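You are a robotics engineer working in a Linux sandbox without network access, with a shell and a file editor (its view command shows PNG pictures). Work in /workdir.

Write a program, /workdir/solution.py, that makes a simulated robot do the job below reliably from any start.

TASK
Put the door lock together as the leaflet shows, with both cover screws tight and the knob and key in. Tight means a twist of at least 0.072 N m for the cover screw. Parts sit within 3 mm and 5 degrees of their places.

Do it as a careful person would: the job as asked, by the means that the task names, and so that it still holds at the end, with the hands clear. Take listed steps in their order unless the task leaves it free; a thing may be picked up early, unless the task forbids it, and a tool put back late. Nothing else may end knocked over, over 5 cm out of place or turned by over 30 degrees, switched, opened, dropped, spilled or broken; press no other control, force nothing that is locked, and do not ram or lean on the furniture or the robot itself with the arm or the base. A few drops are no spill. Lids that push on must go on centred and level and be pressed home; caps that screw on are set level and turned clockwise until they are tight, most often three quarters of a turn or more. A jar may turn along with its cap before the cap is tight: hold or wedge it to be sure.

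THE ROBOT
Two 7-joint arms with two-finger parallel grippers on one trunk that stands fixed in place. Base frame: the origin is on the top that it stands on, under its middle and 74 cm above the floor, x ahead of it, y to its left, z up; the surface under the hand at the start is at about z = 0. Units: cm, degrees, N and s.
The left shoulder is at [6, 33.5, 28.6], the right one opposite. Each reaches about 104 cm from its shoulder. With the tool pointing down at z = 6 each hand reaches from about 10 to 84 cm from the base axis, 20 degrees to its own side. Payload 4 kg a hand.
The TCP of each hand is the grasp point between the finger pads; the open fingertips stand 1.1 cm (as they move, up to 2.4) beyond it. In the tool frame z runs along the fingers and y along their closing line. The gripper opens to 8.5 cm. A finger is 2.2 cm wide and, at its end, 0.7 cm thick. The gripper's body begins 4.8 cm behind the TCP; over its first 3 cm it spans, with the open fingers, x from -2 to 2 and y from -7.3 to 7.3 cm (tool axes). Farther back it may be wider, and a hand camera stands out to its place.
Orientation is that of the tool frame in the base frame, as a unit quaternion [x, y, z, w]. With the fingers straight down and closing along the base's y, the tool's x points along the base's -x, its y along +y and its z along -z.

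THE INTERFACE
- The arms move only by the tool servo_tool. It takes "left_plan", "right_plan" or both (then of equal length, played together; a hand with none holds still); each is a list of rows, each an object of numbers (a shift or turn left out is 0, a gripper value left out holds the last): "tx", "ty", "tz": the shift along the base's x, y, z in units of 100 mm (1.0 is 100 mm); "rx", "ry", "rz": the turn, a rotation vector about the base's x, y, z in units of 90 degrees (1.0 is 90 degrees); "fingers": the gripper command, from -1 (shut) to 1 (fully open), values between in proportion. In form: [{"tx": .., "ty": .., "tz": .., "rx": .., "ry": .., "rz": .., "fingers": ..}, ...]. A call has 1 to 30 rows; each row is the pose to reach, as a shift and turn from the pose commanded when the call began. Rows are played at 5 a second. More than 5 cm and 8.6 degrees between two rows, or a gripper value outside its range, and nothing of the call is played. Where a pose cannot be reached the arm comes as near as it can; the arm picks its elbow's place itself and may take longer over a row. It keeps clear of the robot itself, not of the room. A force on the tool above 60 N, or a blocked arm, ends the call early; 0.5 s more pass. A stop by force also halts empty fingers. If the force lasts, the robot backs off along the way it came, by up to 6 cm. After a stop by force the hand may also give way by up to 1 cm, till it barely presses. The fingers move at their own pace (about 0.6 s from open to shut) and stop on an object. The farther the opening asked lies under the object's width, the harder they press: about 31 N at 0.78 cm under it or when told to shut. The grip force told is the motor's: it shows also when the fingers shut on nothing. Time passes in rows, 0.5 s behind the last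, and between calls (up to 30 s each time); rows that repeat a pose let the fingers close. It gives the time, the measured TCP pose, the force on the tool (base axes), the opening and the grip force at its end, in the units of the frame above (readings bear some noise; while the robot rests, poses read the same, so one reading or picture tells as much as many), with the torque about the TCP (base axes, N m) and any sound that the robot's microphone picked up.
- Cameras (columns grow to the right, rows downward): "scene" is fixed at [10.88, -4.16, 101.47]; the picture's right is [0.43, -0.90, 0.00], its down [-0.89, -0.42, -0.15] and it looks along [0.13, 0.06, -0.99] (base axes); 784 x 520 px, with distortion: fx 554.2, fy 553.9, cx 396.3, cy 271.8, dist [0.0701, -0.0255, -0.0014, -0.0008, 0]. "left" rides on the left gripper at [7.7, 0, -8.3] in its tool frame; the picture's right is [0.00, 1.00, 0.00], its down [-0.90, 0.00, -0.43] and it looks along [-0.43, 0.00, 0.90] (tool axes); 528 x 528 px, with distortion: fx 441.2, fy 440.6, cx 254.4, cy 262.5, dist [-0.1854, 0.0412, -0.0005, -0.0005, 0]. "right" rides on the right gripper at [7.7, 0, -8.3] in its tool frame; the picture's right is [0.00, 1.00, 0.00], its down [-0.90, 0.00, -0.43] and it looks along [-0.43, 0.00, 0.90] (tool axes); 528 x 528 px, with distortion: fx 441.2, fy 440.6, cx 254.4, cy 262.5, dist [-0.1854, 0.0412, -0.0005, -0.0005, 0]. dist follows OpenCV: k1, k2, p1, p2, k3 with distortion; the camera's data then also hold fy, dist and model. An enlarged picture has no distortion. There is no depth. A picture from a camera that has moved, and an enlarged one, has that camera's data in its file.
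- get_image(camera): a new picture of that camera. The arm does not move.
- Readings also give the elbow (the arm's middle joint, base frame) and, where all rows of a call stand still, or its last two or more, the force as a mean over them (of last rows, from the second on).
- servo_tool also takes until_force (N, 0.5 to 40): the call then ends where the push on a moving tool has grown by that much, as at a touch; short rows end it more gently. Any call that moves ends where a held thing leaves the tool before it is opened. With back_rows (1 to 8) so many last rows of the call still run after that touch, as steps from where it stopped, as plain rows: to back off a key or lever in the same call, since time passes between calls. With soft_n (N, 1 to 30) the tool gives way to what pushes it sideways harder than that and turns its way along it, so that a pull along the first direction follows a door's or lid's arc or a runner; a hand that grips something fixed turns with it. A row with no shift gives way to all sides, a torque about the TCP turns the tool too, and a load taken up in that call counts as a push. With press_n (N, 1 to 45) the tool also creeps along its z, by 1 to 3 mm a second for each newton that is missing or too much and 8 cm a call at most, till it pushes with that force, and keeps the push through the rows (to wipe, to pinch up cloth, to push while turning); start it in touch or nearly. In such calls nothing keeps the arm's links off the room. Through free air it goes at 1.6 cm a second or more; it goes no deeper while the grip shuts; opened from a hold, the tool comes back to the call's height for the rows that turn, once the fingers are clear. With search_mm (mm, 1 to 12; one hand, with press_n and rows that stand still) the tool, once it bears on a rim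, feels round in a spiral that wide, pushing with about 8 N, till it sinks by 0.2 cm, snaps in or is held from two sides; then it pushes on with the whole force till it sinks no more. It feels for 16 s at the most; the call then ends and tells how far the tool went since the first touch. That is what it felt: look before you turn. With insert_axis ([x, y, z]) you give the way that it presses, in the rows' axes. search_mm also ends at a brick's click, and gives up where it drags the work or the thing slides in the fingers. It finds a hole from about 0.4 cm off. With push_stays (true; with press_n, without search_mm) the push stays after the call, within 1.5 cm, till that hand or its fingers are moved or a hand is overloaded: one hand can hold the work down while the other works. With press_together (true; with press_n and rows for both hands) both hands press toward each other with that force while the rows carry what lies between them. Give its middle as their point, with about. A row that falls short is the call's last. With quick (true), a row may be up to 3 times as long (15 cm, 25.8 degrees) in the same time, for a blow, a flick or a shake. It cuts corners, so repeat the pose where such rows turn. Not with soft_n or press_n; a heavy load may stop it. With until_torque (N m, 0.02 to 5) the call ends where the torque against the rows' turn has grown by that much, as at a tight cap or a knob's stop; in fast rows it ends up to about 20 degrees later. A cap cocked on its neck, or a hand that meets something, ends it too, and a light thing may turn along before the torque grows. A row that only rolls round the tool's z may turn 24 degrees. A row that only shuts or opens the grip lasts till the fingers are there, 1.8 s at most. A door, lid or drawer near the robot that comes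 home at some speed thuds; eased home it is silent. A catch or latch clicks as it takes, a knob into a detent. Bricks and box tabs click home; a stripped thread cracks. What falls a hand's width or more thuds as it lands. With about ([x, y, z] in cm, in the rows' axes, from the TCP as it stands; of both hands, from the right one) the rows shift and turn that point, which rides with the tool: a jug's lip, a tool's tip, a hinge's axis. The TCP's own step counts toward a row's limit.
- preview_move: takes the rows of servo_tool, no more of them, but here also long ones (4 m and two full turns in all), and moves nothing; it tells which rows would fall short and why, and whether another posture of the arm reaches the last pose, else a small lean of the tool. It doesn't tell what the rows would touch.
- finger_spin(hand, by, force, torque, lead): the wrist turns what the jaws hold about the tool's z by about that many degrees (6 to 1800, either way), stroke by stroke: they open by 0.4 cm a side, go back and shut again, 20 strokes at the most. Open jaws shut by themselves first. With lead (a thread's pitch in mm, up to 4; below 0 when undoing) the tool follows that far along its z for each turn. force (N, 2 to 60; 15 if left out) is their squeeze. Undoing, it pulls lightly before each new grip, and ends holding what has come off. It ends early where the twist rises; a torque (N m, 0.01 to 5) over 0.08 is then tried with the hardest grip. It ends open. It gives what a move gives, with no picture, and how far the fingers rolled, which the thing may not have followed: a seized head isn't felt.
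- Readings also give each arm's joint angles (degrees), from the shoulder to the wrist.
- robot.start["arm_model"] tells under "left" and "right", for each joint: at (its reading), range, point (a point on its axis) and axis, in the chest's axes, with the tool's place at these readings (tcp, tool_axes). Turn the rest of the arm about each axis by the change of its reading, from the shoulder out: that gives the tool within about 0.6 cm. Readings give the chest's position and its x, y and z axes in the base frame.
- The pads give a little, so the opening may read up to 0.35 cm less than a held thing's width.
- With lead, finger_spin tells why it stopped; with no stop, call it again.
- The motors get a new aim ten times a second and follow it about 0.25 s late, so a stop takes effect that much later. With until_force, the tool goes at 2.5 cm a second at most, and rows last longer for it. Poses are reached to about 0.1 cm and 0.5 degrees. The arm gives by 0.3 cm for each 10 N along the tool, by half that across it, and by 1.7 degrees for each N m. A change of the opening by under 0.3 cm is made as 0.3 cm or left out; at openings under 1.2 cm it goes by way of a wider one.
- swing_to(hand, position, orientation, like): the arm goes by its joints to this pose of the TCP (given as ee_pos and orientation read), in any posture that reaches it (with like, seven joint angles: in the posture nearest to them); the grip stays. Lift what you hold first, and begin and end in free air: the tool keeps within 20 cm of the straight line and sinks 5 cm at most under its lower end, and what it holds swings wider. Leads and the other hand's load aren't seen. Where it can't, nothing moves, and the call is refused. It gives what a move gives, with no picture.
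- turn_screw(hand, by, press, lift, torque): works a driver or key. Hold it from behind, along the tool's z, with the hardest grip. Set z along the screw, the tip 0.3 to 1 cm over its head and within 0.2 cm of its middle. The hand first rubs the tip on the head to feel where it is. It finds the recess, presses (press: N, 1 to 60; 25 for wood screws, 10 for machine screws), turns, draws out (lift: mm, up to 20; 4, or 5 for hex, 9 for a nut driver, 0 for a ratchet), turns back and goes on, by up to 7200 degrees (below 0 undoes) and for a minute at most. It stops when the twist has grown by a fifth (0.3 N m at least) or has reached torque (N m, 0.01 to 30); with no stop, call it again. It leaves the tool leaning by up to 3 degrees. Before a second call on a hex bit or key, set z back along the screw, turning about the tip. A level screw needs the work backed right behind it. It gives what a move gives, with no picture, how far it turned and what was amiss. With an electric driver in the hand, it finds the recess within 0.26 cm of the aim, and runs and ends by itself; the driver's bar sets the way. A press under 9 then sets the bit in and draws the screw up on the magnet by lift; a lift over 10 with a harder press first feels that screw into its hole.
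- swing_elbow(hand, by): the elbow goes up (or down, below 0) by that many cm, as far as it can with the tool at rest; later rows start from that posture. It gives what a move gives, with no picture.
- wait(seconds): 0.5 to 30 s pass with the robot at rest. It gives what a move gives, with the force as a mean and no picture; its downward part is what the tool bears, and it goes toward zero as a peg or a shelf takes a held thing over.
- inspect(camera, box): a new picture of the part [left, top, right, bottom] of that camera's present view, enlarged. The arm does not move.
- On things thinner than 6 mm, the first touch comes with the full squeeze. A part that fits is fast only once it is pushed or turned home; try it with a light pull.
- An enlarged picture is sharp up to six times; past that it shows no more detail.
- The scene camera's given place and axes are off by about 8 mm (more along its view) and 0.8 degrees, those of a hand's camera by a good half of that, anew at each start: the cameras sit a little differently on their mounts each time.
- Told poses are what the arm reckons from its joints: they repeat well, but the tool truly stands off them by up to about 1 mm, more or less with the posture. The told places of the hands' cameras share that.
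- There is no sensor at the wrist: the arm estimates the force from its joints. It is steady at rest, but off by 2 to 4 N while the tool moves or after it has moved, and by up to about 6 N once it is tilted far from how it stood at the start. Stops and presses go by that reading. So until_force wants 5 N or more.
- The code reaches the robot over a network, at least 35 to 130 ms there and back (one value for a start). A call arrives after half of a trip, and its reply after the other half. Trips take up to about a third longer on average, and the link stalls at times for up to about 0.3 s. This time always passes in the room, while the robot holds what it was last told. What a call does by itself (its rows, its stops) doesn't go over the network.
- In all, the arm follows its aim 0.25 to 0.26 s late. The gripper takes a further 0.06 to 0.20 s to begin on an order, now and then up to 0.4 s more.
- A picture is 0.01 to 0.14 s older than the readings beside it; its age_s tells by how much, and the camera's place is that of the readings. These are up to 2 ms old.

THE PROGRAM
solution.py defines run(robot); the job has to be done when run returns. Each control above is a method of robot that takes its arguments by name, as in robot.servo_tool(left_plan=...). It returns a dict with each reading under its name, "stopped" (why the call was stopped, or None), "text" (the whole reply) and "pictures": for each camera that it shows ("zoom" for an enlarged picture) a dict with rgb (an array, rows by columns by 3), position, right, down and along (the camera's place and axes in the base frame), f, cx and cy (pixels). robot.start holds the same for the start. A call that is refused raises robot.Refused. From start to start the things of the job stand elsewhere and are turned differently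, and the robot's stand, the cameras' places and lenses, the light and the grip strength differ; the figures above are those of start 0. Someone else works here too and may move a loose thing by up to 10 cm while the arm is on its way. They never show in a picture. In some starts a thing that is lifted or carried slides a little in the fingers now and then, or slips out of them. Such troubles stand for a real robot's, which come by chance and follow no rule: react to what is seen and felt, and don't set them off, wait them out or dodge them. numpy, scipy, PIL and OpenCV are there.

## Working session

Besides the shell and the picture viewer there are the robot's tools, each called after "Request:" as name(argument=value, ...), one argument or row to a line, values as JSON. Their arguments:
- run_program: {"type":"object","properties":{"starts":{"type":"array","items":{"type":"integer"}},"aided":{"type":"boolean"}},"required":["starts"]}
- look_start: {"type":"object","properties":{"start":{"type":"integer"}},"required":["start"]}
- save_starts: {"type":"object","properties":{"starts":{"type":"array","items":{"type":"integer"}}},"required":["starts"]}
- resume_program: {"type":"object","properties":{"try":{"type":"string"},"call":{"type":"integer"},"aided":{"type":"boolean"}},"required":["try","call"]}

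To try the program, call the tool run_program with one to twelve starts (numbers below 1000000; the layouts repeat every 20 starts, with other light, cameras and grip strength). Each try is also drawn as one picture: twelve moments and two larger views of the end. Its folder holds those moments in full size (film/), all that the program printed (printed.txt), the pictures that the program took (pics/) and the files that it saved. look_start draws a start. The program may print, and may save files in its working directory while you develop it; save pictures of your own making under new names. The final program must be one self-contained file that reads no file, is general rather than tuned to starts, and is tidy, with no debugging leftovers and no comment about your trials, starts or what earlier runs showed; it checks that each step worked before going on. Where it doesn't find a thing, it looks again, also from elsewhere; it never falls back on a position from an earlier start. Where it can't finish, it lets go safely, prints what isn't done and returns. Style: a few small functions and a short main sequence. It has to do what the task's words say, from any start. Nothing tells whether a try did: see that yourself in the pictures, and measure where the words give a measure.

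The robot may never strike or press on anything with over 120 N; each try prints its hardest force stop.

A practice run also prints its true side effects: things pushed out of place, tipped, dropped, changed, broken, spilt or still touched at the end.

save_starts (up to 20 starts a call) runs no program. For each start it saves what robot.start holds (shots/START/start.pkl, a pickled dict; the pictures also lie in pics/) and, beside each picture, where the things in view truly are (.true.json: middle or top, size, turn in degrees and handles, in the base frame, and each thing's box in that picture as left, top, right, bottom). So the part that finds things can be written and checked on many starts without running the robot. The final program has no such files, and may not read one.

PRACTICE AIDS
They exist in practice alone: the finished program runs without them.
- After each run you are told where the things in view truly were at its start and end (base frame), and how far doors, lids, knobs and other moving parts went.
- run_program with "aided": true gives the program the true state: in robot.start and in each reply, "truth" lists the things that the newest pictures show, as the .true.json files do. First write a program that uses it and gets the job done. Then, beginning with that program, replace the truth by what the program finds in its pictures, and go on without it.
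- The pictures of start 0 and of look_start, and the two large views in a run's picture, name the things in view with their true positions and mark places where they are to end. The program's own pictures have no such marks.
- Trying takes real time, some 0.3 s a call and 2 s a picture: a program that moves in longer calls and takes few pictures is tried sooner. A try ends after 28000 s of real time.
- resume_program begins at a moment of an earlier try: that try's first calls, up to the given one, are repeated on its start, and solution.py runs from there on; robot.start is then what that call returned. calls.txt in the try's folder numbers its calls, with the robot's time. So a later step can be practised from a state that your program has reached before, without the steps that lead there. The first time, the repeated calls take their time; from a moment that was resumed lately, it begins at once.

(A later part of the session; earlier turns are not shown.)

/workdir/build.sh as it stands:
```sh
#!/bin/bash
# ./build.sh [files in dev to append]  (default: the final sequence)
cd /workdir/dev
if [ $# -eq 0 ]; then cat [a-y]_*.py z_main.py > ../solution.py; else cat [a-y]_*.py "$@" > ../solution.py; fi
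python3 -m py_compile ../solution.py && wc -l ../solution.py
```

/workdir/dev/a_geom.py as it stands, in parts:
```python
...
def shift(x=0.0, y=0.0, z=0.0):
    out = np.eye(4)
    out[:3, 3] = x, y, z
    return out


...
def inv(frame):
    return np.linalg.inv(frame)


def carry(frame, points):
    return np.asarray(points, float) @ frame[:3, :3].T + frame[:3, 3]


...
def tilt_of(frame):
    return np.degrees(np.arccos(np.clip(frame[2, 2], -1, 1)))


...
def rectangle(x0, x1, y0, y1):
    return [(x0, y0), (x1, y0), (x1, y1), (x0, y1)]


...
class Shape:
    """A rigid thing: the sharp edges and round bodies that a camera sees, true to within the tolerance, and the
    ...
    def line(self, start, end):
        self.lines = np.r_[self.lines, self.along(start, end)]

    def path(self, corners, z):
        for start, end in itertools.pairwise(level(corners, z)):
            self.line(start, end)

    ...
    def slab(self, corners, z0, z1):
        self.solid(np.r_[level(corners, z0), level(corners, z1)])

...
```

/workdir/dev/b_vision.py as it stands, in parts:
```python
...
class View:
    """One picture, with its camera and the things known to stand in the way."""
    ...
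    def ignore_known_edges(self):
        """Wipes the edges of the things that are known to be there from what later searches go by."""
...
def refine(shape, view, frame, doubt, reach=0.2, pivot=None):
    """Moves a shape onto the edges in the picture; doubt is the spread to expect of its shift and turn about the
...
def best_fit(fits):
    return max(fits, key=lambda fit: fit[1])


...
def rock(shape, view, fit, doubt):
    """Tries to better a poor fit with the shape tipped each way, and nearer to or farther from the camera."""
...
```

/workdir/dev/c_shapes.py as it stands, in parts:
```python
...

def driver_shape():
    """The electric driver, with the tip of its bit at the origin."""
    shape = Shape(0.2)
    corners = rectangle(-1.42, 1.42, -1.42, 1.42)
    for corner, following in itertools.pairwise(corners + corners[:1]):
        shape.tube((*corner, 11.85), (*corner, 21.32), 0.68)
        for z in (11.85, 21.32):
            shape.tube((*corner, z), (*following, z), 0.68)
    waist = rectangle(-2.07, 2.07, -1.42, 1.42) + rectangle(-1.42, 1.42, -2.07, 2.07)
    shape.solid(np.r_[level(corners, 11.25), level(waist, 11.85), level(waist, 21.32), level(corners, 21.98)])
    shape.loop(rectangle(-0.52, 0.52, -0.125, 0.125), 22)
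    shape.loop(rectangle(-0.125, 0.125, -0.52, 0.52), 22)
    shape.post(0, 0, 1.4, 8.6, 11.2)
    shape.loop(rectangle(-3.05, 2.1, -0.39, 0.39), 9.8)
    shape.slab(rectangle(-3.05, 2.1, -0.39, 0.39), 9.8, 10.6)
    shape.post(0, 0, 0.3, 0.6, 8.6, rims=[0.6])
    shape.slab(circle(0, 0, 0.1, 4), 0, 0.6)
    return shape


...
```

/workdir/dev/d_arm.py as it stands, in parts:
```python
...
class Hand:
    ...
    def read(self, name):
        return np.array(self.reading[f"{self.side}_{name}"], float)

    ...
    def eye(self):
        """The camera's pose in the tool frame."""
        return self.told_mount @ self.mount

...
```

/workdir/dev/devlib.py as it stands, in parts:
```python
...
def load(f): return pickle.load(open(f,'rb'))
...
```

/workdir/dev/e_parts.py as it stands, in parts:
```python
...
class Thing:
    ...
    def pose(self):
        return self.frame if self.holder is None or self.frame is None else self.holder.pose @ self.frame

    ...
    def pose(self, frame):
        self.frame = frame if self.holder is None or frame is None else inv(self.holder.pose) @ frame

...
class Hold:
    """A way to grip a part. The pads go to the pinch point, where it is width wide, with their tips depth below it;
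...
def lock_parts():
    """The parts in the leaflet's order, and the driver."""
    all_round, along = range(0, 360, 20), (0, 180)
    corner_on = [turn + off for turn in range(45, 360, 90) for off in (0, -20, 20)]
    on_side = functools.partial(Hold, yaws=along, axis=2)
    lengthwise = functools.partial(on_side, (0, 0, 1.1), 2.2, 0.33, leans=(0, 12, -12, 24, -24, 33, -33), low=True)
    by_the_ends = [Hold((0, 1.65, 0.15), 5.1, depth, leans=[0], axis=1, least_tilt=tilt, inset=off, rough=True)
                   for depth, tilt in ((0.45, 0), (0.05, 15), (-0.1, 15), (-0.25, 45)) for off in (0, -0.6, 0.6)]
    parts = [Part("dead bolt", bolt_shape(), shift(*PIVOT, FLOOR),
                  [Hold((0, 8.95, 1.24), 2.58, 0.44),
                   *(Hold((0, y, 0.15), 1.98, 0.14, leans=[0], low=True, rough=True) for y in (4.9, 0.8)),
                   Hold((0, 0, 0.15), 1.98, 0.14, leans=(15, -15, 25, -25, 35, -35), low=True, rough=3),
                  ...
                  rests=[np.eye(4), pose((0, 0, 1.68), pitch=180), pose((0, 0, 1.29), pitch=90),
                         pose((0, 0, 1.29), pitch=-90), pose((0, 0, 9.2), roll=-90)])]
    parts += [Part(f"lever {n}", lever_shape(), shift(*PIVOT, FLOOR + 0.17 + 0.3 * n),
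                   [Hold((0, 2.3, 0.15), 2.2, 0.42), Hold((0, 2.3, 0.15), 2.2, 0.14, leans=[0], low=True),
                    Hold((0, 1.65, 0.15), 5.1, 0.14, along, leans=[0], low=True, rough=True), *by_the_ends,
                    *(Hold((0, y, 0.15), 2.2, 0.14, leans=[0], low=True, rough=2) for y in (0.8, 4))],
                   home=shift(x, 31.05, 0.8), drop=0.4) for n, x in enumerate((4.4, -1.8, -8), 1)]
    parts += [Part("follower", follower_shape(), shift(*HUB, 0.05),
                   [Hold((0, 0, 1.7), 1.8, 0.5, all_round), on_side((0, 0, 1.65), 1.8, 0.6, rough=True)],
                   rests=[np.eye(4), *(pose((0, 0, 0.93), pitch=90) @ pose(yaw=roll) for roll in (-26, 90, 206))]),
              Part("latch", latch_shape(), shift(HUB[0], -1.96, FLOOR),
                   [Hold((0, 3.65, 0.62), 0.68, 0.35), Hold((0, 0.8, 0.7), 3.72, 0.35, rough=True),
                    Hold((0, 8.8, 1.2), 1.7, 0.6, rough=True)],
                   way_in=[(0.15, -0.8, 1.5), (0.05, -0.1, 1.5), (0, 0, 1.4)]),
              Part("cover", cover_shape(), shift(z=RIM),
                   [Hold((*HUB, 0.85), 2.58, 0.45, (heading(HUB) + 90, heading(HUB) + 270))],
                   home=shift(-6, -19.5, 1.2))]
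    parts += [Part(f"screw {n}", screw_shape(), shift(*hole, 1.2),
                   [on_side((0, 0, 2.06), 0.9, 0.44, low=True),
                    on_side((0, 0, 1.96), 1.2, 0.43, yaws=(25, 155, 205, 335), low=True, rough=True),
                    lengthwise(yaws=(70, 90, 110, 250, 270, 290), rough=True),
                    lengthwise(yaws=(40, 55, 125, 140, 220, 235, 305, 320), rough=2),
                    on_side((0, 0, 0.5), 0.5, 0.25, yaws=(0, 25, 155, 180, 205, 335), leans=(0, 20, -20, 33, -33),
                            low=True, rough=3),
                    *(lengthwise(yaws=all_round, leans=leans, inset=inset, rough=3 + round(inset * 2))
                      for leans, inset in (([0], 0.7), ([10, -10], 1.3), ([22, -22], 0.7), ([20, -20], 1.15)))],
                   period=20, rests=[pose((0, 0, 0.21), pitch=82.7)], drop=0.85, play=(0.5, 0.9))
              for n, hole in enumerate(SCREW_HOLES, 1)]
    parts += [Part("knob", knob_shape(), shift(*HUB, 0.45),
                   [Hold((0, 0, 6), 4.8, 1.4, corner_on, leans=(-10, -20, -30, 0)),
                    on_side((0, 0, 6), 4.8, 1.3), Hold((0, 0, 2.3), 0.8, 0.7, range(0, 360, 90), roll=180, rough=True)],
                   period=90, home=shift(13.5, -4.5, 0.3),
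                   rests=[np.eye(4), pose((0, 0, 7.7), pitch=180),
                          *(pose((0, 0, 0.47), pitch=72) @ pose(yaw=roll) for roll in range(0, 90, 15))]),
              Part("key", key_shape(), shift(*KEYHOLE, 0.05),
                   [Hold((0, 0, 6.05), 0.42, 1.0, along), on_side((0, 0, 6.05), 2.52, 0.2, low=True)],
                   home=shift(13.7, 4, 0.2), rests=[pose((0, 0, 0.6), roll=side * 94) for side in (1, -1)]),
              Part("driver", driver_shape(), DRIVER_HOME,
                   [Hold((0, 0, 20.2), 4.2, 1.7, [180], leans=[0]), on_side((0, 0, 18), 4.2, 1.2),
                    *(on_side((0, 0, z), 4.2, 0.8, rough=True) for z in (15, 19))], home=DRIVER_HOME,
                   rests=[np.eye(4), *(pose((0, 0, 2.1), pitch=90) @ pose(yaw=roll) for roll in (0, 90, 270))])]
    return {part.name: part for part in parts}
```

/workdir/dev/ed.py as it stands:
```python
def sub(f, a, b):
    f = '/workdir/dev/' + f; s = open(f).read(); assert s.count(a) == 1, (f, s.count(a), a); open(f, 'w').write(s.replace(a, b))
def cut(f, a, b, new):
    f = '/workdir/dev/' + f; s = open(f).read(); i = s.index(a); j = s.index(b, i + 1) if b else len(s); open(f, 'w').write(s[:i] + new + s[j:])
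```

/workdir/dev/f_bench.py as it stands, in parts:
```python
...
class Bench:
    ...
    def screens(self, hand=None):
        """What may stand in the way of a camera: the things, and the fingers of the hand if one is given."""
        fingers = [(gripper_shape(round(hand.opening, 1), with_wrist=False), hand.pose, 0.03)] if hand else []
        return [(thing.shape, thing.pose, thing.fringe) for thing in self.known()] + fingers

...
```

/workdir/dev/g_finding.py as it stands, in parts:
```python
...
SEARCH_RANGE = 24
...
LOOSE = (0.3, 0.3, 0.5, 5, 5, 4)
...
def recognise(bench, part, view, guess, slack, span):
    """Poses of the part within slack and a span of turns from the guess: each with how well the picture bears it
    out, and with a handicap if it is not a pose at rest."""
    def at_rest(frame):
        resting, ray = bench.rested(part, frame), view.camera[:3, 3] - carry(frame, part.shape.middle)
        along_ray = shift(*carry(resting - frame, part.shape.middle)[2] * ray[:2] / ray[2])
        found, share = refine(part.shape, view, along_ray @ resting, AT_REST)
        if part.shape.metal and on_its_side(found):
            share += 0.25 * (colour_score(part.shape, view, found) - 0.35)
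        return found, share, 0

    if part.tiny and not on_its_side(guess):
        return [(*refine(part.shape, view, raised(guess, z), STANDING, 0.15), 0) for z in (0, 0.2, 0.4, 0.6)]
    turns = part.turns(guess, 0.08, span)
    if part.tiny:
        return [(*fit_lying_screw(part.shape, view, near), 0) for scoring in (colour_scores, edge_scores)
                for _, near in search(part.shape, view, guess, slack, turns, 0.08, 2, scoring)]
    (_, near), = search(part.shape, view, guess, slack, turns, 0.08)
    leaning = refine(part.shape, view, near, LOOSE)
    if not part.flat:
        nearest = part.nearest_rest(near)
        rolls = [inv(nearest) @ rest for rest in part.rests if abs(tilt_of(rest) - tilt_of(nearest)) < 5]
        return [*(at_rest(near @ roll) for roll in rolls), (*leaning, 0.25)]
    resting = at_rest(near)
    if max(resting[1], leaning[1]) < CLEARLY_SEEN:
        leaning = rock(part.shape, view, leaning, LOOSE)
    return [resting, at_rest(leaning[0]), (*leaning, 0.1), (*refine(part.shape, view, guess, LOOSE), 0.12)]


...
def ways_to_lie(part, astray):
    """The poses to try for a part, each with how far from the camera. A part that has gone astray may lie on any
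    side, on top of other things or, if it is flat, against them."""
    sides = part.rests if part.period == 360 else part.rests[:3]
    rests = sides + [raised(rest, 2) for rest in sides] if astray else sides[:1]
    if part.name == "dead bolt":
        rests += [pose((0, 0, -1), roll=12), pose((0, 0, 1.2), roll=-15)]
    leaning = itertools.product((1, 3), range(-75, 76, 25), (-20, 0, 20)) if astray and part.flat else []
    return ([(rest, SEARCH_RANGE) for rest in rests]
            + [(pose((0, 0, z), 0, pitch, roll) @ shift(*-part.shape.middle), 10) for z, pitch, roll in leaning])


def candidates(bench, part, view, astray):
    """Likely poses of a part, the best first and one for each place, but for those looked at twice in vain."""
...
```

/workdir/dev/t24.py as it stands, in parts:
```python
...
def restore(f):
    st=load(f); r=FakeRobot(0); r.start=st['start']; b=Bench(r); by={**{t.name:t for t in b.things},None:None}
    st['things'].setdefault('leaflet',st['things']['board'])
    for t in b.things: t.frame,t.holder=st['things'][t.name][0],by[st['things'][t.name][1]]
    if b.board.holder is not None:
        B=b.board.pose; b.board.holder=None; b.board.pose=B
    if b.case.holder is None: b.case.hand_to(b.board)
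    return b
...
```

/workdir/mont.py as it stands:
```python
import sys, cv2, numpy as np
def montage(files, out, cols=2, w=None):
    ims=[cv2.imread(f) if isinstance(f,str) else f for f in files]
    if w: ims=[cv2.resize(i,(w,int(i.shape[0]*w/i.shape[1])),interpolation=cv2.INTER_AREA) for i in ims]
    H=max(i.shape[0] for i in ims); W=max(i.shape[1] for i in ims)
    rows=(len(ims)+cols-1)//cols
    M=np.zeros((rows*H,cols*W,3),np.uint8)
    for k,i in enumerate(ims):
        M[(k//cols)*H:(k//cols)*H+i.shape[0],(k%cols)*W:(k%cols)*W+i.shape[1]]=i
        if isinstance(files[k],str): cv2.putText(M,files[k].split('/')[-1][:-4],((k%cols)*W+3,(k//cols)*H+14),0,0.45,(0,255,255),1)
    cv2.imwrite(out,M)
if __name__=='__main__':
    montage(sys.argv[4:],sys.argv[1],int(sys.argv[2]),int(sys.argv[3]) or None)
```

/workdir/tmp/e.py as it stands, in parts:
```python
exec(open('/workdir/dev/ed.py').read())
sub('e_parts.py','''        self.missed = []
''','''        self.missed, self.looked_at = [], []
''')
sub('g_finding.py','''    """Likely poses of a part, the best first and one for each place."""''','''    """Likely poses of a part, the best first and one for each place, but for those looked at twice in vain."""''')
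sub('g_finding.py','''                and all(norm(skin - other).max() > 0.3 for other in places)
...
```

```bash
cd /workdir; ls runs/062_start101/fits | grep -E '^4[2-9][0-9]_' | tr '\n' ' '; sed -n '/DROPPED key/,$p' runs/062_start101/log.txt | head -12 | cut -c1-130;  sed -n '/DROPPED key/,$p' runs/062_start110/log.txt | head -12 | cut -c1-130; ls runs/062_start110/film runs/062_start110/pics | tail -8
```

```text
425_rg0.pkl 426_ex0.pkl 431_rg0.pkl 432_ex0.pkl 437_rg0.pkl 438_ex0.pkl 444_ex0.pkl 445_ex0.pkl 446_ex0.pkl 447_ex0.pkl 448_ex0.pkl 449_ex0.pkl 450_ex0.pkl 454_ex0.pkl 455_ex0.pkl 463_ex0.pkl 464_ex0.pkl 465_ex0.pkl 466_ex0.pkl 467_ex0.pkl 468_ex0.pkl 469_ex0.pkl 477_ex0.pkl 478_ex0.pkl 479_ex0.pkl 480_ex0.pkl 488_ex0.pkl 493_ex0.pkl 494_ex0.pkl 495_ex0.pkl 496_ex0.pkl 497_ex0.pkl 498_ex0.pkl 499_ex0.pkl [418] DROPPED key 0.24 1.84 4.29 | -0.1 0.4 0.1 w 1.79 None
[425]  reg 0.70 0.69 -0.03 0.02 0.03 | 0.0 -0.0 -0.1
[426] examine key r 0.32 (6: 0.32) 0.30 0.33 1.78 0.02 | -0.0 0.0 0.1 NO
[431]  reg 0.83 0.83 0.07 -0.09 0.01 | 0.0 -0.0 0.0
[432] examine key r 0.34 (6: 0.34) 0.23 0.26 1.87 0.01 | -0.0 0.0 0.0 NO
[437]  reg 0.83 0.83 0.01 0.05 -0.03 | 0.0 0.0 0.1
[438] examine key r 0.18 (6: 0.23) 0.23 0.26 1.82 0.04 | -0.0 0.0 -0.1 NO
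[444] examine key r 0.26 (6: 0.28) 0.00 13.53 4.21 0.20 | 0.0 0.0 1.2 NO
[445] examine key r 0.28 (6: 0.28) 0.27 -8.27 -14.98 1.86 | -72.8 71.3 -66.4 NO
[446] examine key r 0.15 (6: 0.27) 0.27 5.03 -11.89 1.92 | 94.0 1.1 1.0 NO
[447] examine key r 0.29 (6: 0.29) 0.00 -8.27 -14.98 1.86 | 71.6 73.2 68.3 NO
[448] examine key r 0.15 (6: 0.32) 0.19 5.21 -11.88 1.92 | -1.5 131.0 -122.1 NO
[565] DROPPED key 2.86 2.55 4.27 | 0.2 -0.2 -0.0 w 1.8 None
[573] examine key r 0.27 (6: 0.35) 0.00 13.68 4.37 0.22 | 0.1 -0.0 1.2 NO
[574] examine key r 0.17 (6: 0.17) 0.00 5.97 -11.66 1.91 | 94.1 -3.4 -3.1 NO
[578] examine key r 0.22 (6: 0.32) 0.00 13.68 4.37 0.22 | 0.1 -0.0 1.2 NO
[582] examine key r 0.22 (6: 0.25) 0.00 13.68 4.37 0.22 | 0.1 -0.0 1.2 NO
[583] examine key r 0.17 (6: 0.22) 0.00 -1.80 -8.53 1.85 | 94.1 -3.4 -3.1 NO
[584] examine key r 0.19 (6: 0.19) 0.07 -1.85 -8.44 1.85 | -4.7 -129.7 120.7 NO
[585] examine key r 0.18 (6: 0.18) 0.18 4.67 -14.61 1.62 | -93.9 -1.0 0.9 NO
[586] examine key r 0.18 (6: 0.43) 0.23 6.91 -7.04 1.92 | 93.6 -12.1 -11.2 NO
[587] examine key r 0.13 (6: 0.14) 0.02 14.74 -2.35 3.37 | -93.1 -14.0 13.0 NO
[591] examine key r 0.34 (6: 0.34) 0.00 13.68 4.37 0.22 | 0.1 -0.0 1.2 NO
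[592] examine key r 0.24 (6: 0.40) 0.00 4.60 -11.76 1.91 | 94.0 5.3 5.0 NO
873_zoom.json
873_zoom.png
874_zoom.json
874_zoom.png
875_zoom.json
875_zoom.png
876_zoom.json
876_zoom.png
```

View /workdir/tmp/m.png

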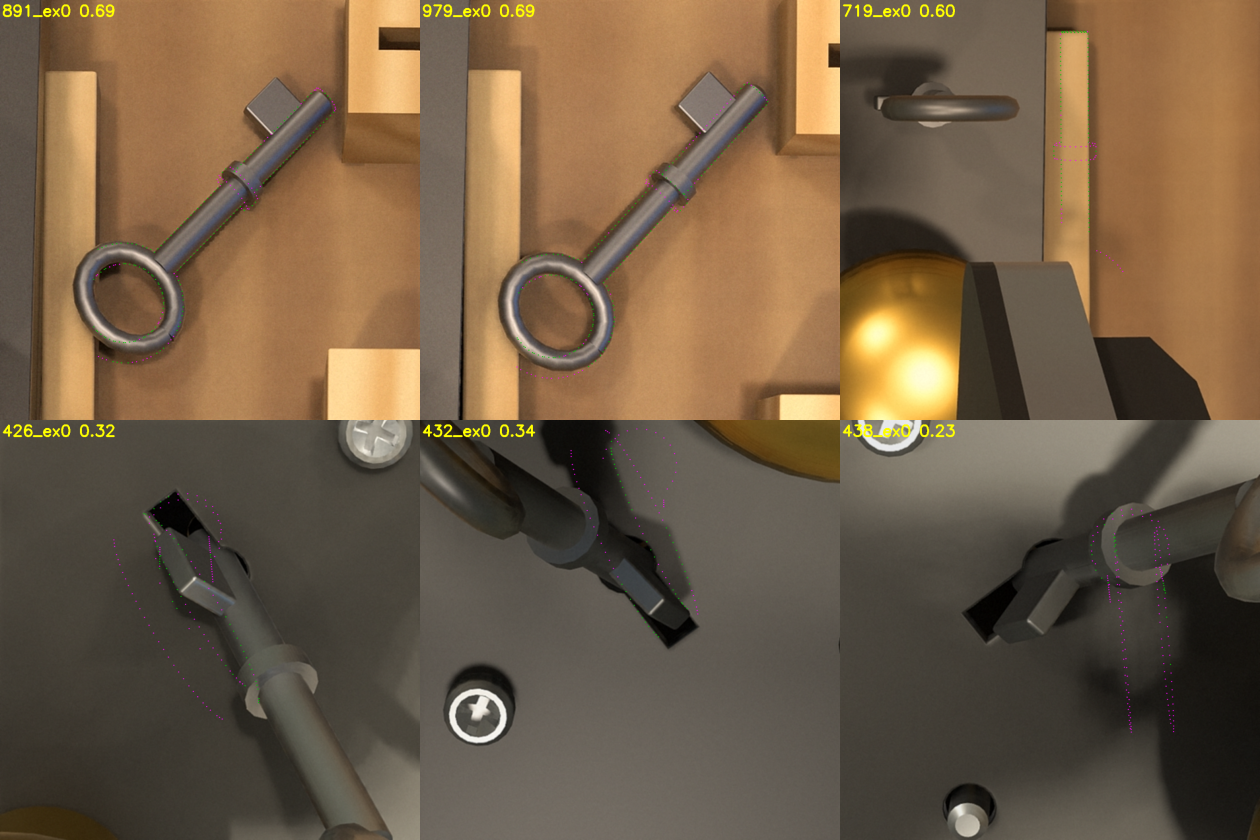

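```bash
cd /workdir; for d in tmp/dev_bak*; do echo "$d $(sed -n '/^def key_shape/,/return shape/p' $d/c_shapes.py | grep -c -E 'prism|slab')"; done; sed -n '/^def key_shape/,/return shape/p' tmp/dev_bak*/c_shapes.py | grep -E 'prism|slab' | sort | uniq -c; sed -n 1,205p dev/a_geom.py
```

```text
tmp/dev_bak1 0
tmp/dev_bak10 0
tmp/dev_bak2 0
tmp/dev_bak3 0
tmp/dev_bak4 0
tmp/dev_bak5 0
tmp/dev_bak6 0
tmp/dev_bak7 0
tmp/dev_bak8 0
tmp/dev_bak9 0
import contextlib
import copy
import dataclasses
import functools
import itertools
import re

import cv2
import numpy as np
from scipy.ndimage import median_filter
from scipy.optimize import least_squares
from scipy.spatial import ConvexHull
from scipy.spatial.transform import Rotation


# ---------------------------------------------------------------- poses (4 x 4, cm and degrees)

def pose(at=(0, 0, 0), yaw=0.0, pitch=0.0, roll=0.0):
    angles = np.radians([yaw, pitch, roll])
    (cy, cp, cr), (sy, sp, sr) = np.cos(angles), np.sin(angles)
    return np.array([[cy * cp, cy * sp * sr - sy * cr, cy * sp * cr + sy * sr, at[0]],
                     [sy * cp, sy * sp * sr + cy * cr, sy * sp * cr - cy * sr, at[1]],
                     [-sp, cp * sr, cp * cr, at[2]], [0, 0, 0, 1]])


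def shift(x=0.0, y=0.0, z=0.0):
    out = np.eye(4)
    out[:3, 3] = x, y, z
    return out


def motion(six):
    """The pose made of a shift and a rotation vector."""
    out = shift(*six[:3])
    out[:3, :3] = cv2.Rodrigues(np.radians(np.asarray(six[3:6], float)))[0]
    return out


def as_six(frame):
    return np.r_[frame[:3, 3], Rotation.from_matrix(frame[:3, :3]).as_rotvec(degrees=True)]


def inv(frame):
    return np.linalg.inv(frame)


def carry(frame, points):
    return np.asarray(points, float) @ frame[:3, :3].T + frame[:3, 3]


def heading(vector):
    return np.degrees(np.arctan2(vector[1], vector[0]))


def raised(frame, height):
    return shift(z=height) @ frame


def tilt_of(frame):
    return np.degrees(np.arccos(np.clip(frame[2, 2], -1, 1)))


def tipped(frame, other):
    """The angle by which a thing is tipped over between two poses."""
    return tilt_of(other @ inv(frame))


def wrap(angle, period=360.0):
    return (angle + period / 2) % period - period / 2


def norm(vector):
    return np.linalg.norm(vector, axis=-1)


# ---------------------------------------------------------------- shapes

def rectangle(x0, x1, y0, y1):
    return [(x0, y0), (x1, y0), (x1, y1), (x0, y1)]


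def circle(x, y, radius, sides=24):
    turn = np.linspace(0, 2 * np.pi, sides, endpoint=False)
    return np.c_[x + radius * np.cos(turn), y + radius * np.sin(turn)]


def level(corners, z):
    return np.c_[np.asarray(corners, float), np.full(len(corners), z)]


class Shape:
    """A rigid thing: the sharp edges and round bodies that a camera sees, true to within the tolerance, and the
    convex solids that it fills. metal is "steel" or "brass" if its colour is needed to find it."""

    def __init__(self, spacing, tolerance=0.04, metal=None):
        self.spacing, self.tolerance, self.metal = spacing, tolerance, metal
        self.lines, self.tubes = np.zeros((0, 6)), np.zeros((0, 7))
        self.balls, self.solids, self.skin = [], [], np.zeros((0, 3))

    @property
    def middle(self):
        return (self.skin.min(axis=0) + self.skin.max(axis=0)) / 2

    @property
    def radius(self):
        return norm(self.skin - self.middle).max()

    def count(self, length):
        return max(1, round(length / self.spacing))

    def along(self, start, end):
        """Rows of a point and the direction, spread evenly from start to end."""
        start, way = np.array(start, float), np.subtract(end, start)
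        n = self.count(norm(way))
        return np.c_[start + np.outer((np.arange(n) + 0.5) / n, way), np.tile(way / norm(way), (n, 1))]

    def line(self, start, end):
        self.lines = np.r_[self.lines, self.along(start, end)]

    def path(self, corners, z):
        for start, end in itertools.pairwise(level(corners, z)):
            self.line(start, end)

    def loop(self, corners, z):
        self.path([*corners, corners[0]], z)

    def ring(self, x, y, radius, z):
        self.loop(circle(x, y, radius / np.cos(np.pi / 24)), z)

    def solid(self, corners):
        hull = ConvexHull(corners)
        planes = np.r_[hull.equations, np.c_[np.eye(3), -hull.max_bound], np.c_[-np.eye(3), hull.min_bound]]
        self.solids.append((np.unique(planes.round(6) + 0.0, axis=0), hull.min_bound, hull.max_bound))
        pairs = {tuple(sorted(pair)) for face in hull.simplices for pair in itertools.combinations(face, 2)}
        points = np.concatenate([self.skin] + [np.linspace(a, b, 2 + int(norm(b - a) / max(self.spacing, 0.5)))
                                               for a, b in hull.points[list(pairs)]])
        self.skin = points[np.unique((points / np.clip(self.spacing, 0.3, 0.5)).round(), axis=0, return_index=True)[1]]

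    def slab(self, corners, z0, z1):
        self.solid(np.r_[level(corners, z0), level(corners, z1)])

    def prism(self, corners, z0, z1, solid=True):
        self.loop(corners, z0)
        self.loop(corners, z1)
        for x, y in corners:
            self.line((x, y, z0), (x, y, z1))
        if solid:
            self.slab(corners, z0, z1)

    def tube(self, start, end, radius):
        rows = self.along(start, end)
        self.tubes = np.r_[self.tubes, np.c_[rows, np.full(len(rows), radius)]]

    def post(self, x, y, radius, z0, z1, rims=()):
        self.tube((x, y, z0), (x, y, z1), radius)
        self.slab(circle(x, y, radius, 10), z0, z1)
        for z in rims:
            self.ring(x, y, radius, z)

    def ball(self, centre, radii):
        self.balls.append((np.array(centre, float), np.array(radii, float)))
        rings = [level(circle(0, 0, np.cos(up), 10), np.sin(up)) for up in np.radians([-75, -35, 0, 35, 75])]
        self.solid(centre + np.concatenate(rings) * radii)

    def all_edges(self, eye):
        """Points and directions of the sharp edges and of the round bodies' outlines from an eye, hidden or not."""
        rows = [self.lines]
        centre, axis, radius = self.tubes[:, :3], self.tubes[:, 3:6], self.tubes[:, 6:]
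        side = np.cross(axis, eye - centre)
        far = np.maximum(norm(side)[:, None], radius)
        for sign in (-1, 1):
            out = radius / far * np.cross(side, axis) + sign * np.sqrt(1 - (radius / far) ** 2) * side
            rows.append(np.c_[centre + radius / far * out, axis])
        for centre, radii in self.balls:
            toward = (eye - centre) / radii
            first = np.cross(toward, (0.6, 0.8, 0.0))
            axes = np.array([first, np.cross(toward, first)])
            axes *= np.sqrt(1 - norm(toward) ** -2) / norm(axes)[:, None]
            rim = circle(0, 0, 1, 100)
            rows.append(np.c_[centre + radii * (toward / (toward @ toward) + rim @ axes),
                              (rim[:, ::-1] * (-1, 1)) @ axes * radii / radii.max()])
        rows = np.concatenate(rows)
        return rows[:, :3], rows[:, 3:]

    def solids_near(self, columns, margin):
        low, high = columns.min(axis=1, initial=1e6) - margin, columns.max(axis=1, initial=-1e6) + margin
        return [planes for planes, start, end in self.solids if (start < high).all() and (end > low).all()]

    def hides(self, points, eye, margin=-0.015):
        """Which of the points lie behind one of the solids."""
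        hidden, columns = np.zeros(len(points), bool), points.T.copy()
        for planes in self.solids_near(np.c_[columns, eye], margin):
            outside = planes[:, :3] @ columns + planes[:, 3:] - margin
            rate = planes[:, :3] @ (eye[:, None] - columns)
            cut = -outside / np.where(np.abs(rate) < 1e-9, 1e-9, rate)
            enter = np.where(rate < -1e-9, cut, 0).max(axis=0)
            leave = np.where(rate >= -1e-9, cut, 1).min(axis=0)
            hidden |= np.maximum(enter, 0) < np.minimum(leave, 1)
        return hidden

    def distance(self, points, limit):
        """How near the points come to the solids, told up to the limit."""
        columns = points.T.copy()
        return min([limit] + [(planes[:, :3] @ columns + planes[:, 3:]).max(axis=0).min()
                              for planes in self.solids_near(columns, limit)])
```

```bash
cd /workdir; cp -r dev tmp/dev_bak11; cat > /tmp/e1.py <<'E'
exec(open('/workdir/dev/ed.py').read())
sub('c_shapes.py','''def driver_shape():''','''def bit_shape():
    """The key's bit."""
    shape = Shape(0.04)
    for y in (-0.15, 0.15):
        for start, end in itertools.pairwise([(-0.35, y, 0.48), (-1.07, y, 0.48), (-1.07, y, 1.4), (-0.35, y, 1.4)]):
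            shape.line(start, end)
    shape.slab(rectangle(-1.07, -0.25, -0.15, 0.15), 0.48, 1.4)
    return shape


def driver_shape():''')
sub('g_finding.py','''        rolls = [inv(nearest) @ rest for rest in part.rests if abs(tilt_of(rest) - tilt_of(nearest)) < 5]
        return [*(at_rest(near @ roll) for roll in rolls), (*leaning, 0.25)]
''','''        rolls = [inv(nearest) @ rest for rest in part.rests if abs(tilt_of(rest) - tilt_of(nearest)) < 5]
        fallen = tilt_of(guess) > 12 and not part.shape.metal
        return [*(at_rest(near @ roll) for roll in rolls),
                (*rock(part.shape, view, leaning, LOOSE), 0.1) if fallen else (*leaning, 0.25)]
''')
sub('g_finding.py','''            return found, share
    return None, 0.0
''','''            return (side_of_bit(view, found) if part.name == "key" else found), share
    return None, 0.0


def side_of_bit(view, frame):
    """The key looks the same from both sides but for its bit. This pose, turned round if the bit shows there."""
    return best_fit((side, refine(bit_shape(), view, side, (0.1, 0.1, 0.1, 3, 3, 3), 0.2)[1] - handicap)
                    for side, handicap in ((frame, 0), (frame @ pose(yaw=180), 0.15)))[0]
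''')
sub('g_finding.py','''    leaning = itertools.product((1, 3), range(-75, 76, 25), (-20, 0, 20)) if astray and part.flat else []
    return ([(rest, SEARCH_RANGE) for rest in rests]
            + [(pose((0, 0, z), 0, pitch, roll) @ shift(*-part.shape.middle), 10) for z, pitch, roll in leaning])
''','''    leaning = [pose((0, 0, z), 0, pitch, roll) @ shift(*-part.shape.middle)
               for z, pitch, roll in itertools.product((1, 3), range(-75, 76, 25), (-20, 0, 20)) if part.flat]
    if part.name == "key":
        leaning = [pose((0, 0, z), pitch=pitch) @ pose(yaw=turn)
                   for z, pitch, turn in itertools.product((0.3, 2.3), (18, 36, 54, 72), (0, 45, 90, 135))]
    return [(rest, SEARCH_RANGE) for rest in rests] + [(frame, 10) for frame in leaning if astray]
''')
sub('g_finding.py','''side, on top of other things or, if it is flat, against them."""''','''side, on top of other things or, if it is flat or the key, against them."""''')
sub('e_parts.py','''                   [Hold((0, 0, 6.05), 0.42, 1.0, along), on_side((0, 0, 6.05), 2.52, 0.2, low=True)],
                   home=shift(13.7, 4, 0.2), rests=[pose((0, 0, 0.6), roll=side * 94) for side in (1, -1)]),
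''','''                   [Hold((0, 0, 6.05), 0.42, 1.0, along), on_side((0, 0, 6.05), 2.52, 0.2, low=True),
                    Hold((0, 0, 6.05), 2.52, 0.4, rough=True),
                    *(on_side((0, 0, z), width, 0.3, low=True, rough=True) for z, width in ((3.9, 0.6), (2.65, 0.9)))],
                   home=shift(13.7, 4, 0.2), rests=[pose((0, 0, 0.6), roll=94), np.eye(4)]),
''')
sub('e_parts.py','''                   [Hold((0, 0, 1.7), 1.8, 0.5, all_round), on_side((0, 0, 1.65), 1.8, 0.6, rough=True)],
''','''                   [Hold((0, 0, 1.7), 1.8, 0.5, all_round), on_side((0, 0, 1.65), 1.8, 0.6, rough=True),
                    *(on_side((0, 0, z), 1.8, 0.3, yaws=skewed, leans=(0, 20, -20), inset=inset, rough=3)
                      for z in (1.5, 0.9) for inset in (0, 0.7)),
                    on_side((0, 0, 1.22), 2.45, 0.2, yaws=(90, 270), rough=3)],
''')
sub('e_parts.py','''    all_round, along = range(0, 360, 20), (0, 180)
''','''    all_round, along, skewed = range(0, 360, 20), (0, 180), (0, 25, 155, 180, 205, 335)
''')
sub('e_parts.py','''                    on_side((0, 0, 0.5), 0.5, 0.25, yaws=(0, 25, 155, 180, 205, 335), leans=(0, 20, -20, 33, -33),
                            low=True, rough=3),
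''','''                    on_side((0, 0, 0.5), 0.5, 0.25, yaws=skewed, leans=(0, 20, -20, 33, -33), low=True, rough=3),
''')
E
cd dev && python3 /tmp/e1.py; cd ..; ./build.sh; cat dev/t10.py; cat dev/devlib.py | head -60; cat dev/t83.py
```

```text
2053 ../solution.py
exec(open('/workdir/dev/devlib.py').read())
import time
def layout(k):
    T=truths(k); b=Bench(FakeRobot(k)); key=[t for t in T if t['name']=='door key'][0]['centre']
    b.lay_out(shift(round(key[0]-13.7),round((key[1]-4)*2)/2,1)); n=1
    for t in T:
        nm={'dead bolt':'dead bolt','spring latch':'latch','latch follower':'follower','door knob':'knob','cover screw':'screw'}.get(t['name'])
        if not nm: continue
        if nm=='screw': nm=f'screw {n}'; n+=1
        p=b.parts[nm]; R=pose(yaw=t['yaw']+90)@p.rests[0]; c=np.array(t['centre'])
        p.pose=shift(*(c-carry(R,p.shape.middle)))@R
        if nm!='dead bolt': p.pose=p.rested(p.pose,1.0)
        elif t['tilt']>2: p.pose=raised(p.pose,.5)
    return b
if __name__=='__main__':
  for k in range(20):
    b=layout(k); o=[]; t=time.time()
    for p in b.parts.values():
        if p.frame is None: continue
        try:
            h,yaw,lean,w=plan(b,p,p.seats()); T=p.grip(p.pose,yaw,lean)
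            o.append(f"{p.name[:2]}:{h.side[0]}{lean or ''}{'!' if w<p.width+1 else ''}/{effort(h,T):.2f}".replace('/0.70','').replace('/0.','/'))
        except Unfinished: o.append(p.name[:3]+':NONE')
        p.frame=p.seat
    print(k,' '.join(o),round(time.time()-t))
import pickle, sys; sys.path.append("/workdir")
for f in ['a_geom','b_vision','c_shapes','dims']: exec(compile(open(f'/workdir/dev/{f}.py').read(),f,'exec'))
def load(f): return pickle.load(open(f,'rb'))
def overlay(view, items, up=1):
    im=cv2.cvtColor(view.rgb,cv2.COLOR_RGB2BGR)
    if up!=1: im=cv2.resize(im,None,fx=up,fy=up,interpolation=cv2.INTER_CUBIC)
    for shape,frame in items:
        p,at,n,_=view.edges(shape,frame)
        off,w=view.nearest_edges(at,n,max(1.5,0.03*view.scale(frame[:3,3])))
        ok=(w>0.2)&(np.abs(off)<max(0.04*view.scale(frame[:3,3]),1.0))
        for a,o in zip(at,ok):
            cv2.circle(im,tuple(np.round(((a+.5)*up-.5)*16).astype(int)),14,(0,200,0) if o else (255,0,255),-1,cv2.LINE_AA,4)
    return im
class Fixed(Shape):
    counts=None; rec=None
    def __init__(s,sp,h=1.0): super().__init__(sp); s.k=0; s.fast=Fixed.counts is not None
    def count(s,l):
        if Fixed.counts is None: n=super().count(l); Fixed.rec.append(n); return n
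        s.k+=1; return Fixed.counts[s.k-1]
    def solid(s,c):
        if not s.fast: super().solid(c)
def fit_dims(build, d, free, groups, mounts, fit_mount, reaches, doubt=(1,1,0.05,0.05,0.05,5), vd=0.03, dd=0.2):
    """groups: list of [views(list of (view,mountkey,stopkey)), frame]"""
    d=dict(d); d0=dict(d)
    stops=sorted({s for g in groups for _,_,s in g[0]}); mk=sorted(mounts)
    nd,ng=len(free),len(groups)
    sig=np.r_[[dd]*nd, np.tile(doubt,ng), np.tile([.5,.5,.5,.5,.5,.5] if fit_mount else [1e-5]*6,len(mk)), np.tile([vd]*3+[vd*2]*3,len(stops))]
    x=np.zeros(len(sig))
    def place(x,gi,v,m,s):
        o=nd+6*ng; a=o+6*mk.index(m); b=o+6*len(mk)+6*stops.index(s)
        return inv(v.told@mounts[m]@motion(x[a:a+6])@motion(x[b:b+6]))@groups[gi][1]@motion(x[nd+6*gi:nd+6*gi+6])
    for reach in reaches:
        d={**d0,**{k:d0[k]+x[i] for i,k in enumerate(free)}}
        Fixed.counts=None; Fixed.rec=[]; sh=build(d,Fixed); Fixed.counts=Fixed.rec
        alt=[build({**d,k:d[k]+1e-3},Fixed) for k in free]
        A=np.diag(sig**-2.0); b=-x/sig**2; res=[]
        for gi,g in enumerate(groups):
            for v,m,s in g[0]:
                P=place(x,gi,v,m,s); v.mount=inv(v.told)@groups[gi][1]@motion(x[nd+6*gi:nd+6*gi+6])@inv(P)
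                pts,at,nr,keep=v.edges(sh,v.camera@P)
                if not len(pts): continue
                sc=v.scale((v.camera@P)[:3,3]); span=max(reach*sc,1.5)
                off,w=v.nearest_edges(at,nr,span)
                J=np.zeros((len(x),len(pts))); eye=inv(P)[:3,3]
                for i,a in enumerate(alt): J[i]=((v.project(carry(P,a.all_edges(eye)[0][keep]))-at)*nr).sum(1)/1e-3
                o=nd+6*ng
                for i in [*range(nd+6*gi,nd+6*gi+6),*range(o+6*mk.index(m),o+6*mk.index(m)+6),*range(o+6*len(mk)+6*stops.index(s),o+6*len(mk)+6*stops.index(s)+6)]:
                    y=x.copy(); y[i]+=1e-3; J[i]=((v.project(carry(place(y,gi,v,m,s),pts))-at)*nr).sum(1)/1e-3
                W=w/(1+(off/(0.35*span))**2)**2/max(.5*span,1)**2
                A+=(J*W)@J.T; b+=(J*W)@off; res.append(np.median(np.abs(off[w>.3])) if (w>.3).any() else 0)
        x+=np.linalg.solve(A,b)
    sd=np.sqrt(np.diag(np.linalg.inv(A)))
    d={**d0,**{k:d0[k]+x[i] for i,k in enumerate(free)}}
    print(' '.join(f'{k}={d[k]:.3f}({sd[i]*1000:.0f})' for i,k in enumerate(free)))
    o=nd+6*ng
    for gi,g in enumerate(groups): g[1]=g[1]@motion(x[nd+6*gi:nd+6*gi+6]); print('pose',np.round(as_six(g[1]),3))
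    if fit_mount:
        for i,m in enumerate(mk): mounts[m]=mounts[m]@motion(x[o+6*i:o+6*i+6]); print(m,np.round(as_six(mounts[m]),3),np.round(sd[o+6*i:o+6*i+6],3))

    print('median res',np.round(res,2))
import resource
exec(open('/workdir/dev/t24.py').read().split("if __name__=='__main__':\n    b=restore")[0])
import json,glob
b=restore('runs/061_start94/state_findingtheparts.pkl'); f=sorted(glob.glob('runs/061_start94/pics/*_left.json'))[8]
j=json.load(open(f)); j['rgb']=cv2.imread(f[:-4]+'png')[...,::-1].copy(); v=View(j,b.hands[0].mount,b.screens())
print('MB',resource.getrusage(0).ru_maxrss//1024)
for n in ('latch','dead bolt','screw 1','driver','cover'):
    t=time.time(); list(itertools.islice(candidates(b,b.parts[n],v,True),3)); print(n,round(time.time()-t,1),'MB',resource.getrusage(0).ru_maxrss//1024,flush=True)
```

```bash
cd /workdir; cat > /tmp/e2.py <<'E'
exec(open('/workdir/dev/ed.py').read())
sub('e_parts.py','''home=shift(13.7, 4, 0.2), rests=[pose((0, 0, 0.6), roll=94), np.eye(4)]),''','''home=shift(13.7, 4, 0.2),
                   rests=[*(pose((0, 0, 0.6), roll=side * 94) for side in (1, -1)), np.eye(4)]),''')
E
cd dev && python3 /tmp/e2.py; cd ..; ./build.sh; cat dev/exp15.py dev/exp18.py; for s in 101 106 110; do grep -n -E '^(41[6-9]|4[2-4][0-9]|47[3-9]|48[0-9]|56[4-9]|57[0-9])\b' runs/062_start$s/calls.txt | head -0; done; head -5 runs/062_start101/calls.txt; sed -n 417,445p runs/062_start101/calls.txt | cut -c1-110; ls runs/062_start101/pics | grep -v zoom | grep json | tail -25 | tr '\n' ' '; nproc
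```

```text
2054 ../solution.py
"""dev only: go on with a part of unknown place; env file part.txt = name, x, y (case frame) of where to look first"""
def run(robot):
    b, done = begin(robot)
    name, x, y = open('/workdir/part.txt').read().strip().split(',')
    for t in b.things:
        if t.name[:5] == 'lever' and t.frame is not None and t.frame[1, 3] < 1: t.frame = t.seat
    part = b.parts[name]; part.frame = None
    Counter.n = int(open('/workdir/call.txt').read())
    try:
        look_for(b, part, places_around(b, carry(b.case.pose, (float(x), float(y), 0))))
        fit(b, part); save(b, name.replace(' ', '')); print('done')
    except (Unfinished, Dropped) as e:
        print('unfinished', repr(e)); log('unfinished', 'x', repr(e))
"""dev only: resume at any call; look for the part in part.txt, then go on with the job till last.txt"""
def run(robot):
    b, done = begin(robot)
    name, x, y = open('/workdir/part.txt').read().strip().split(',')
    part = b.parts[name]; part.frame = None
    Counter.n = int(open('/workdir/call.txt').read())
    steps = [(n.replace(' ', ''), f) for n, f in job(b)]
    steps = steps[[n for n, _ in steps].index(done) + 1:]
    last = open('/workdir/last.txt').read().strip()
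    try:
        look_for(b, part, places_around(b, carry(b.case.pose, (float(x), float(y), 0))))
        for n, f in steps:
            f(); save(b, n)
            if n == last: break
        print('done')
    except (Unfinished, Dropped) as e:
        print('unfinished', repr(e)); log('unfinished', 'x', repr(e))
1 4.5 s swing_to
2 4.6 s preview_move
3 6.2 s servo_tool
4 10.8 s swing_to
5 10.8 s preview_move
417 650.0 s servo_tool
418 651.1 s servo_tool
419 652.4 s servo_tool
420 653.5 s servo_tool
421 655.4 s servo_tool
422 663.8 s swing_to
423 663.9 s preview_move
424 667.1 s servo_tool
425 667.2 s get_image
426 667.4 s inspect
427 669.7 s servo_tool
428 680.6 s swing_to
429 680.7 s preview_move
430 683.3 s servo_tool
431 683.3 s get_image
432 683.5 s inspect
433 685.8 s servo_tool
434 691.6 s swing_to
435 691.7 s preview_move
436 694.3 s servo_tool
437 694.3 s get_image
438 694.5 s inspect
439 696.7 s servo_tool
440 701.1 s swing_to
441 701.2 s preview_move
442 702.7 s servo_tool
443 702.8 s get_image
444 704.4 s inspect
445 705.0 s inspect
393_right.json 398_right.json 401_right.json 406_right.json 436_right.json 439_right.json 443_right.json 447_right.json 469_right.json 476_right.json 482_right.json 488_right.json 498_right.json 508_left.json 522_right.json 534_left.json 539_left.json 554_right.json 562_right.json 568_right.json 583_left.json 592_left.json 636_right.json 652_left.json 667_right.json 2
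```

```bash
cd /workdir; cat > dev/t84.py <<'E'
exec(open('/workdir/dev/t24.py').read().split("if __name__=='__main__':\n    b=restore")[0])
import json,glob,os
from mont import montage
def pics_after(run,call,n):
    calls=[l.split() for l in open(f'{run}/calls.txt')]
    names=sorted(glob.glob(f'{run}/pics/*.json'),key=lambda f:int(os.path.basename(f).split('_')[0]))
    out=[]
    for f in names:
        if 'zoom' in f or 'scene' in f: continue
        out.append(f)
    return out
def loadpic(f):
    j=json.load(open(f)); j['rgb']=cv2.imread(f[:-4]+'png')[...,::-1].copy(); return j
def zoomview(b,f):
    d=load(f); pic=d['pic']; pic['rgb']=cv2.imdecode(pic['png'],1); b.case.pose=d['case']
    return View(pic,d['mount'],b.screens())
if __name__=='__main__':
    run,state,name=sys.argv[1:4]; b=restore(f'{run}/state_{state}.pkl'); st=load(f'{run}/state_{state}.pkl'); p=b.parts[name]; p.frame=None; ims=[]
    for f in sys.argv[4:]:
        k='right' in f; b.board.pose=st['mounts'][k][1]
        v=View(loadpic(f'{run}/pics/{f}.json'),st['mounts'][k][0],b.screens()); v.ignore_known_edges(); t=time.time(); p.looked_at=[]
        cs=list(itertools.islice(candidates(b,p,v,True),8)); print(f,(inv(b.case.pose)@v.camera)[:3,3].round(),round(time.time()-t,1),'s')
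        for c in cs:
            c=inv(b.case.pose)@c; print('   ',c[:3,3].round(1),'mid',carry(c,p.shape.middle).round(1),'tilt %.0f'%tilt_of(c),flush=True)
E
(timeout 200 python3 dev/t84.py runs/062_start101 knob key 447_right 469_right 476_right) 2>&1 | tail -40; ls runs/062_start110/pics | grep -v zoom | grep json | awk -F_ '$1>580' | head -12 | tr '\n' ' '
```

```text
447_right [-3.  5. 21.] 6.4 s
    [13.6  4.2  0.2] mid [13.6  4.2  3.8] tilt 0
    [3.4 1.9 2.5] mid [3.4 1.9 6.2] tilt 0
    [3.3 3.1 2.5] mid [3.3 3.1 6.2] tilt 0
    [  1.5 -19.1  -0. ] mid [  1.5 -19.1   3.6] tilt 0
    [ 3.3 -1.1  2.6] mid [3.5 0.  6.1] tilt 18
    [ 4.  -1.4  2.7] mid [4.  0.7 5.7] tilt 36
    [  1.3 -17.9  -0. ] mid [  1.3 -17.9   3.6] tilt 0
    [3.4 4.8 2.6] mid [3.4 3.7 6.1] tilt 18
469_right [-4.  5. 24.] 6.0 s
    [13.6  4.2  0.2] mid [13.6  4.2  3.8] tilt 0
    [-6.2  4.5  0.1] mid [-5.9  3.4  3.5] tilt 18
    [ 9.7  5.2 -0. ] mid [9.7 5.2 3.6] tilt 0
    [-5.9 -2.6  1.1] mid [-5.9 -1.4  4.5] tilt 18
    [ 0.7 -2.5  2.6] mid [ 1.4 -1.6  6.1] tilt 18
    [-5.7 -3.9  1.2] mid [-6.1 -1.8  4.1] tilt 36
    [ -2.1 -10.   -0. ] mid [ -2.1 -10.    3.6] tilt 0
    [-6.1  0.1  1. ] mid [-6.1  0.1  4.6] tilt 0
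476_right [ 5. -2. 24.] 6.2 s
    [13.6  4.2  0.2] mid [13.6  4.2  3.8] tilt 0
    [11.1  1.5  0.1] mid [11.1  2.6  3.5] tilt 18
    [6.  3.1 1.1] mid [6.  2.  4.5] tilt 18
    [ 5.6 -3.8  2.5] mid [ 5.8 -2.7  6. ] tilt 18
    [5.7 3.1 1.1] mid [5.9 2.  4.5] tilt 18
    [ 6.  -0.7  1.1] mid [6.  0.5 4.5] tilt 18
    [12.1  4.6  2.8] mid [12.4  3.5  6.2] tilt 18
    [5.1 2.  2.6] mid [4.  1.8 6.1] tilt 18
590_right.json 593_right.json 597_right.json 601_right.json 623_right.json 628_right.json 632_right.json 641_right.json 655_left.json 667_left.json 682_right.json 707_right.json 
```

```bash
cd /workdir; python3 mont.py tmp/m.png 3 430 runs/062_start101/pics/{447,469,476}_right.png runs/062_start110/pics/{597,601,623}_right.png
```

```text
(no output)
```

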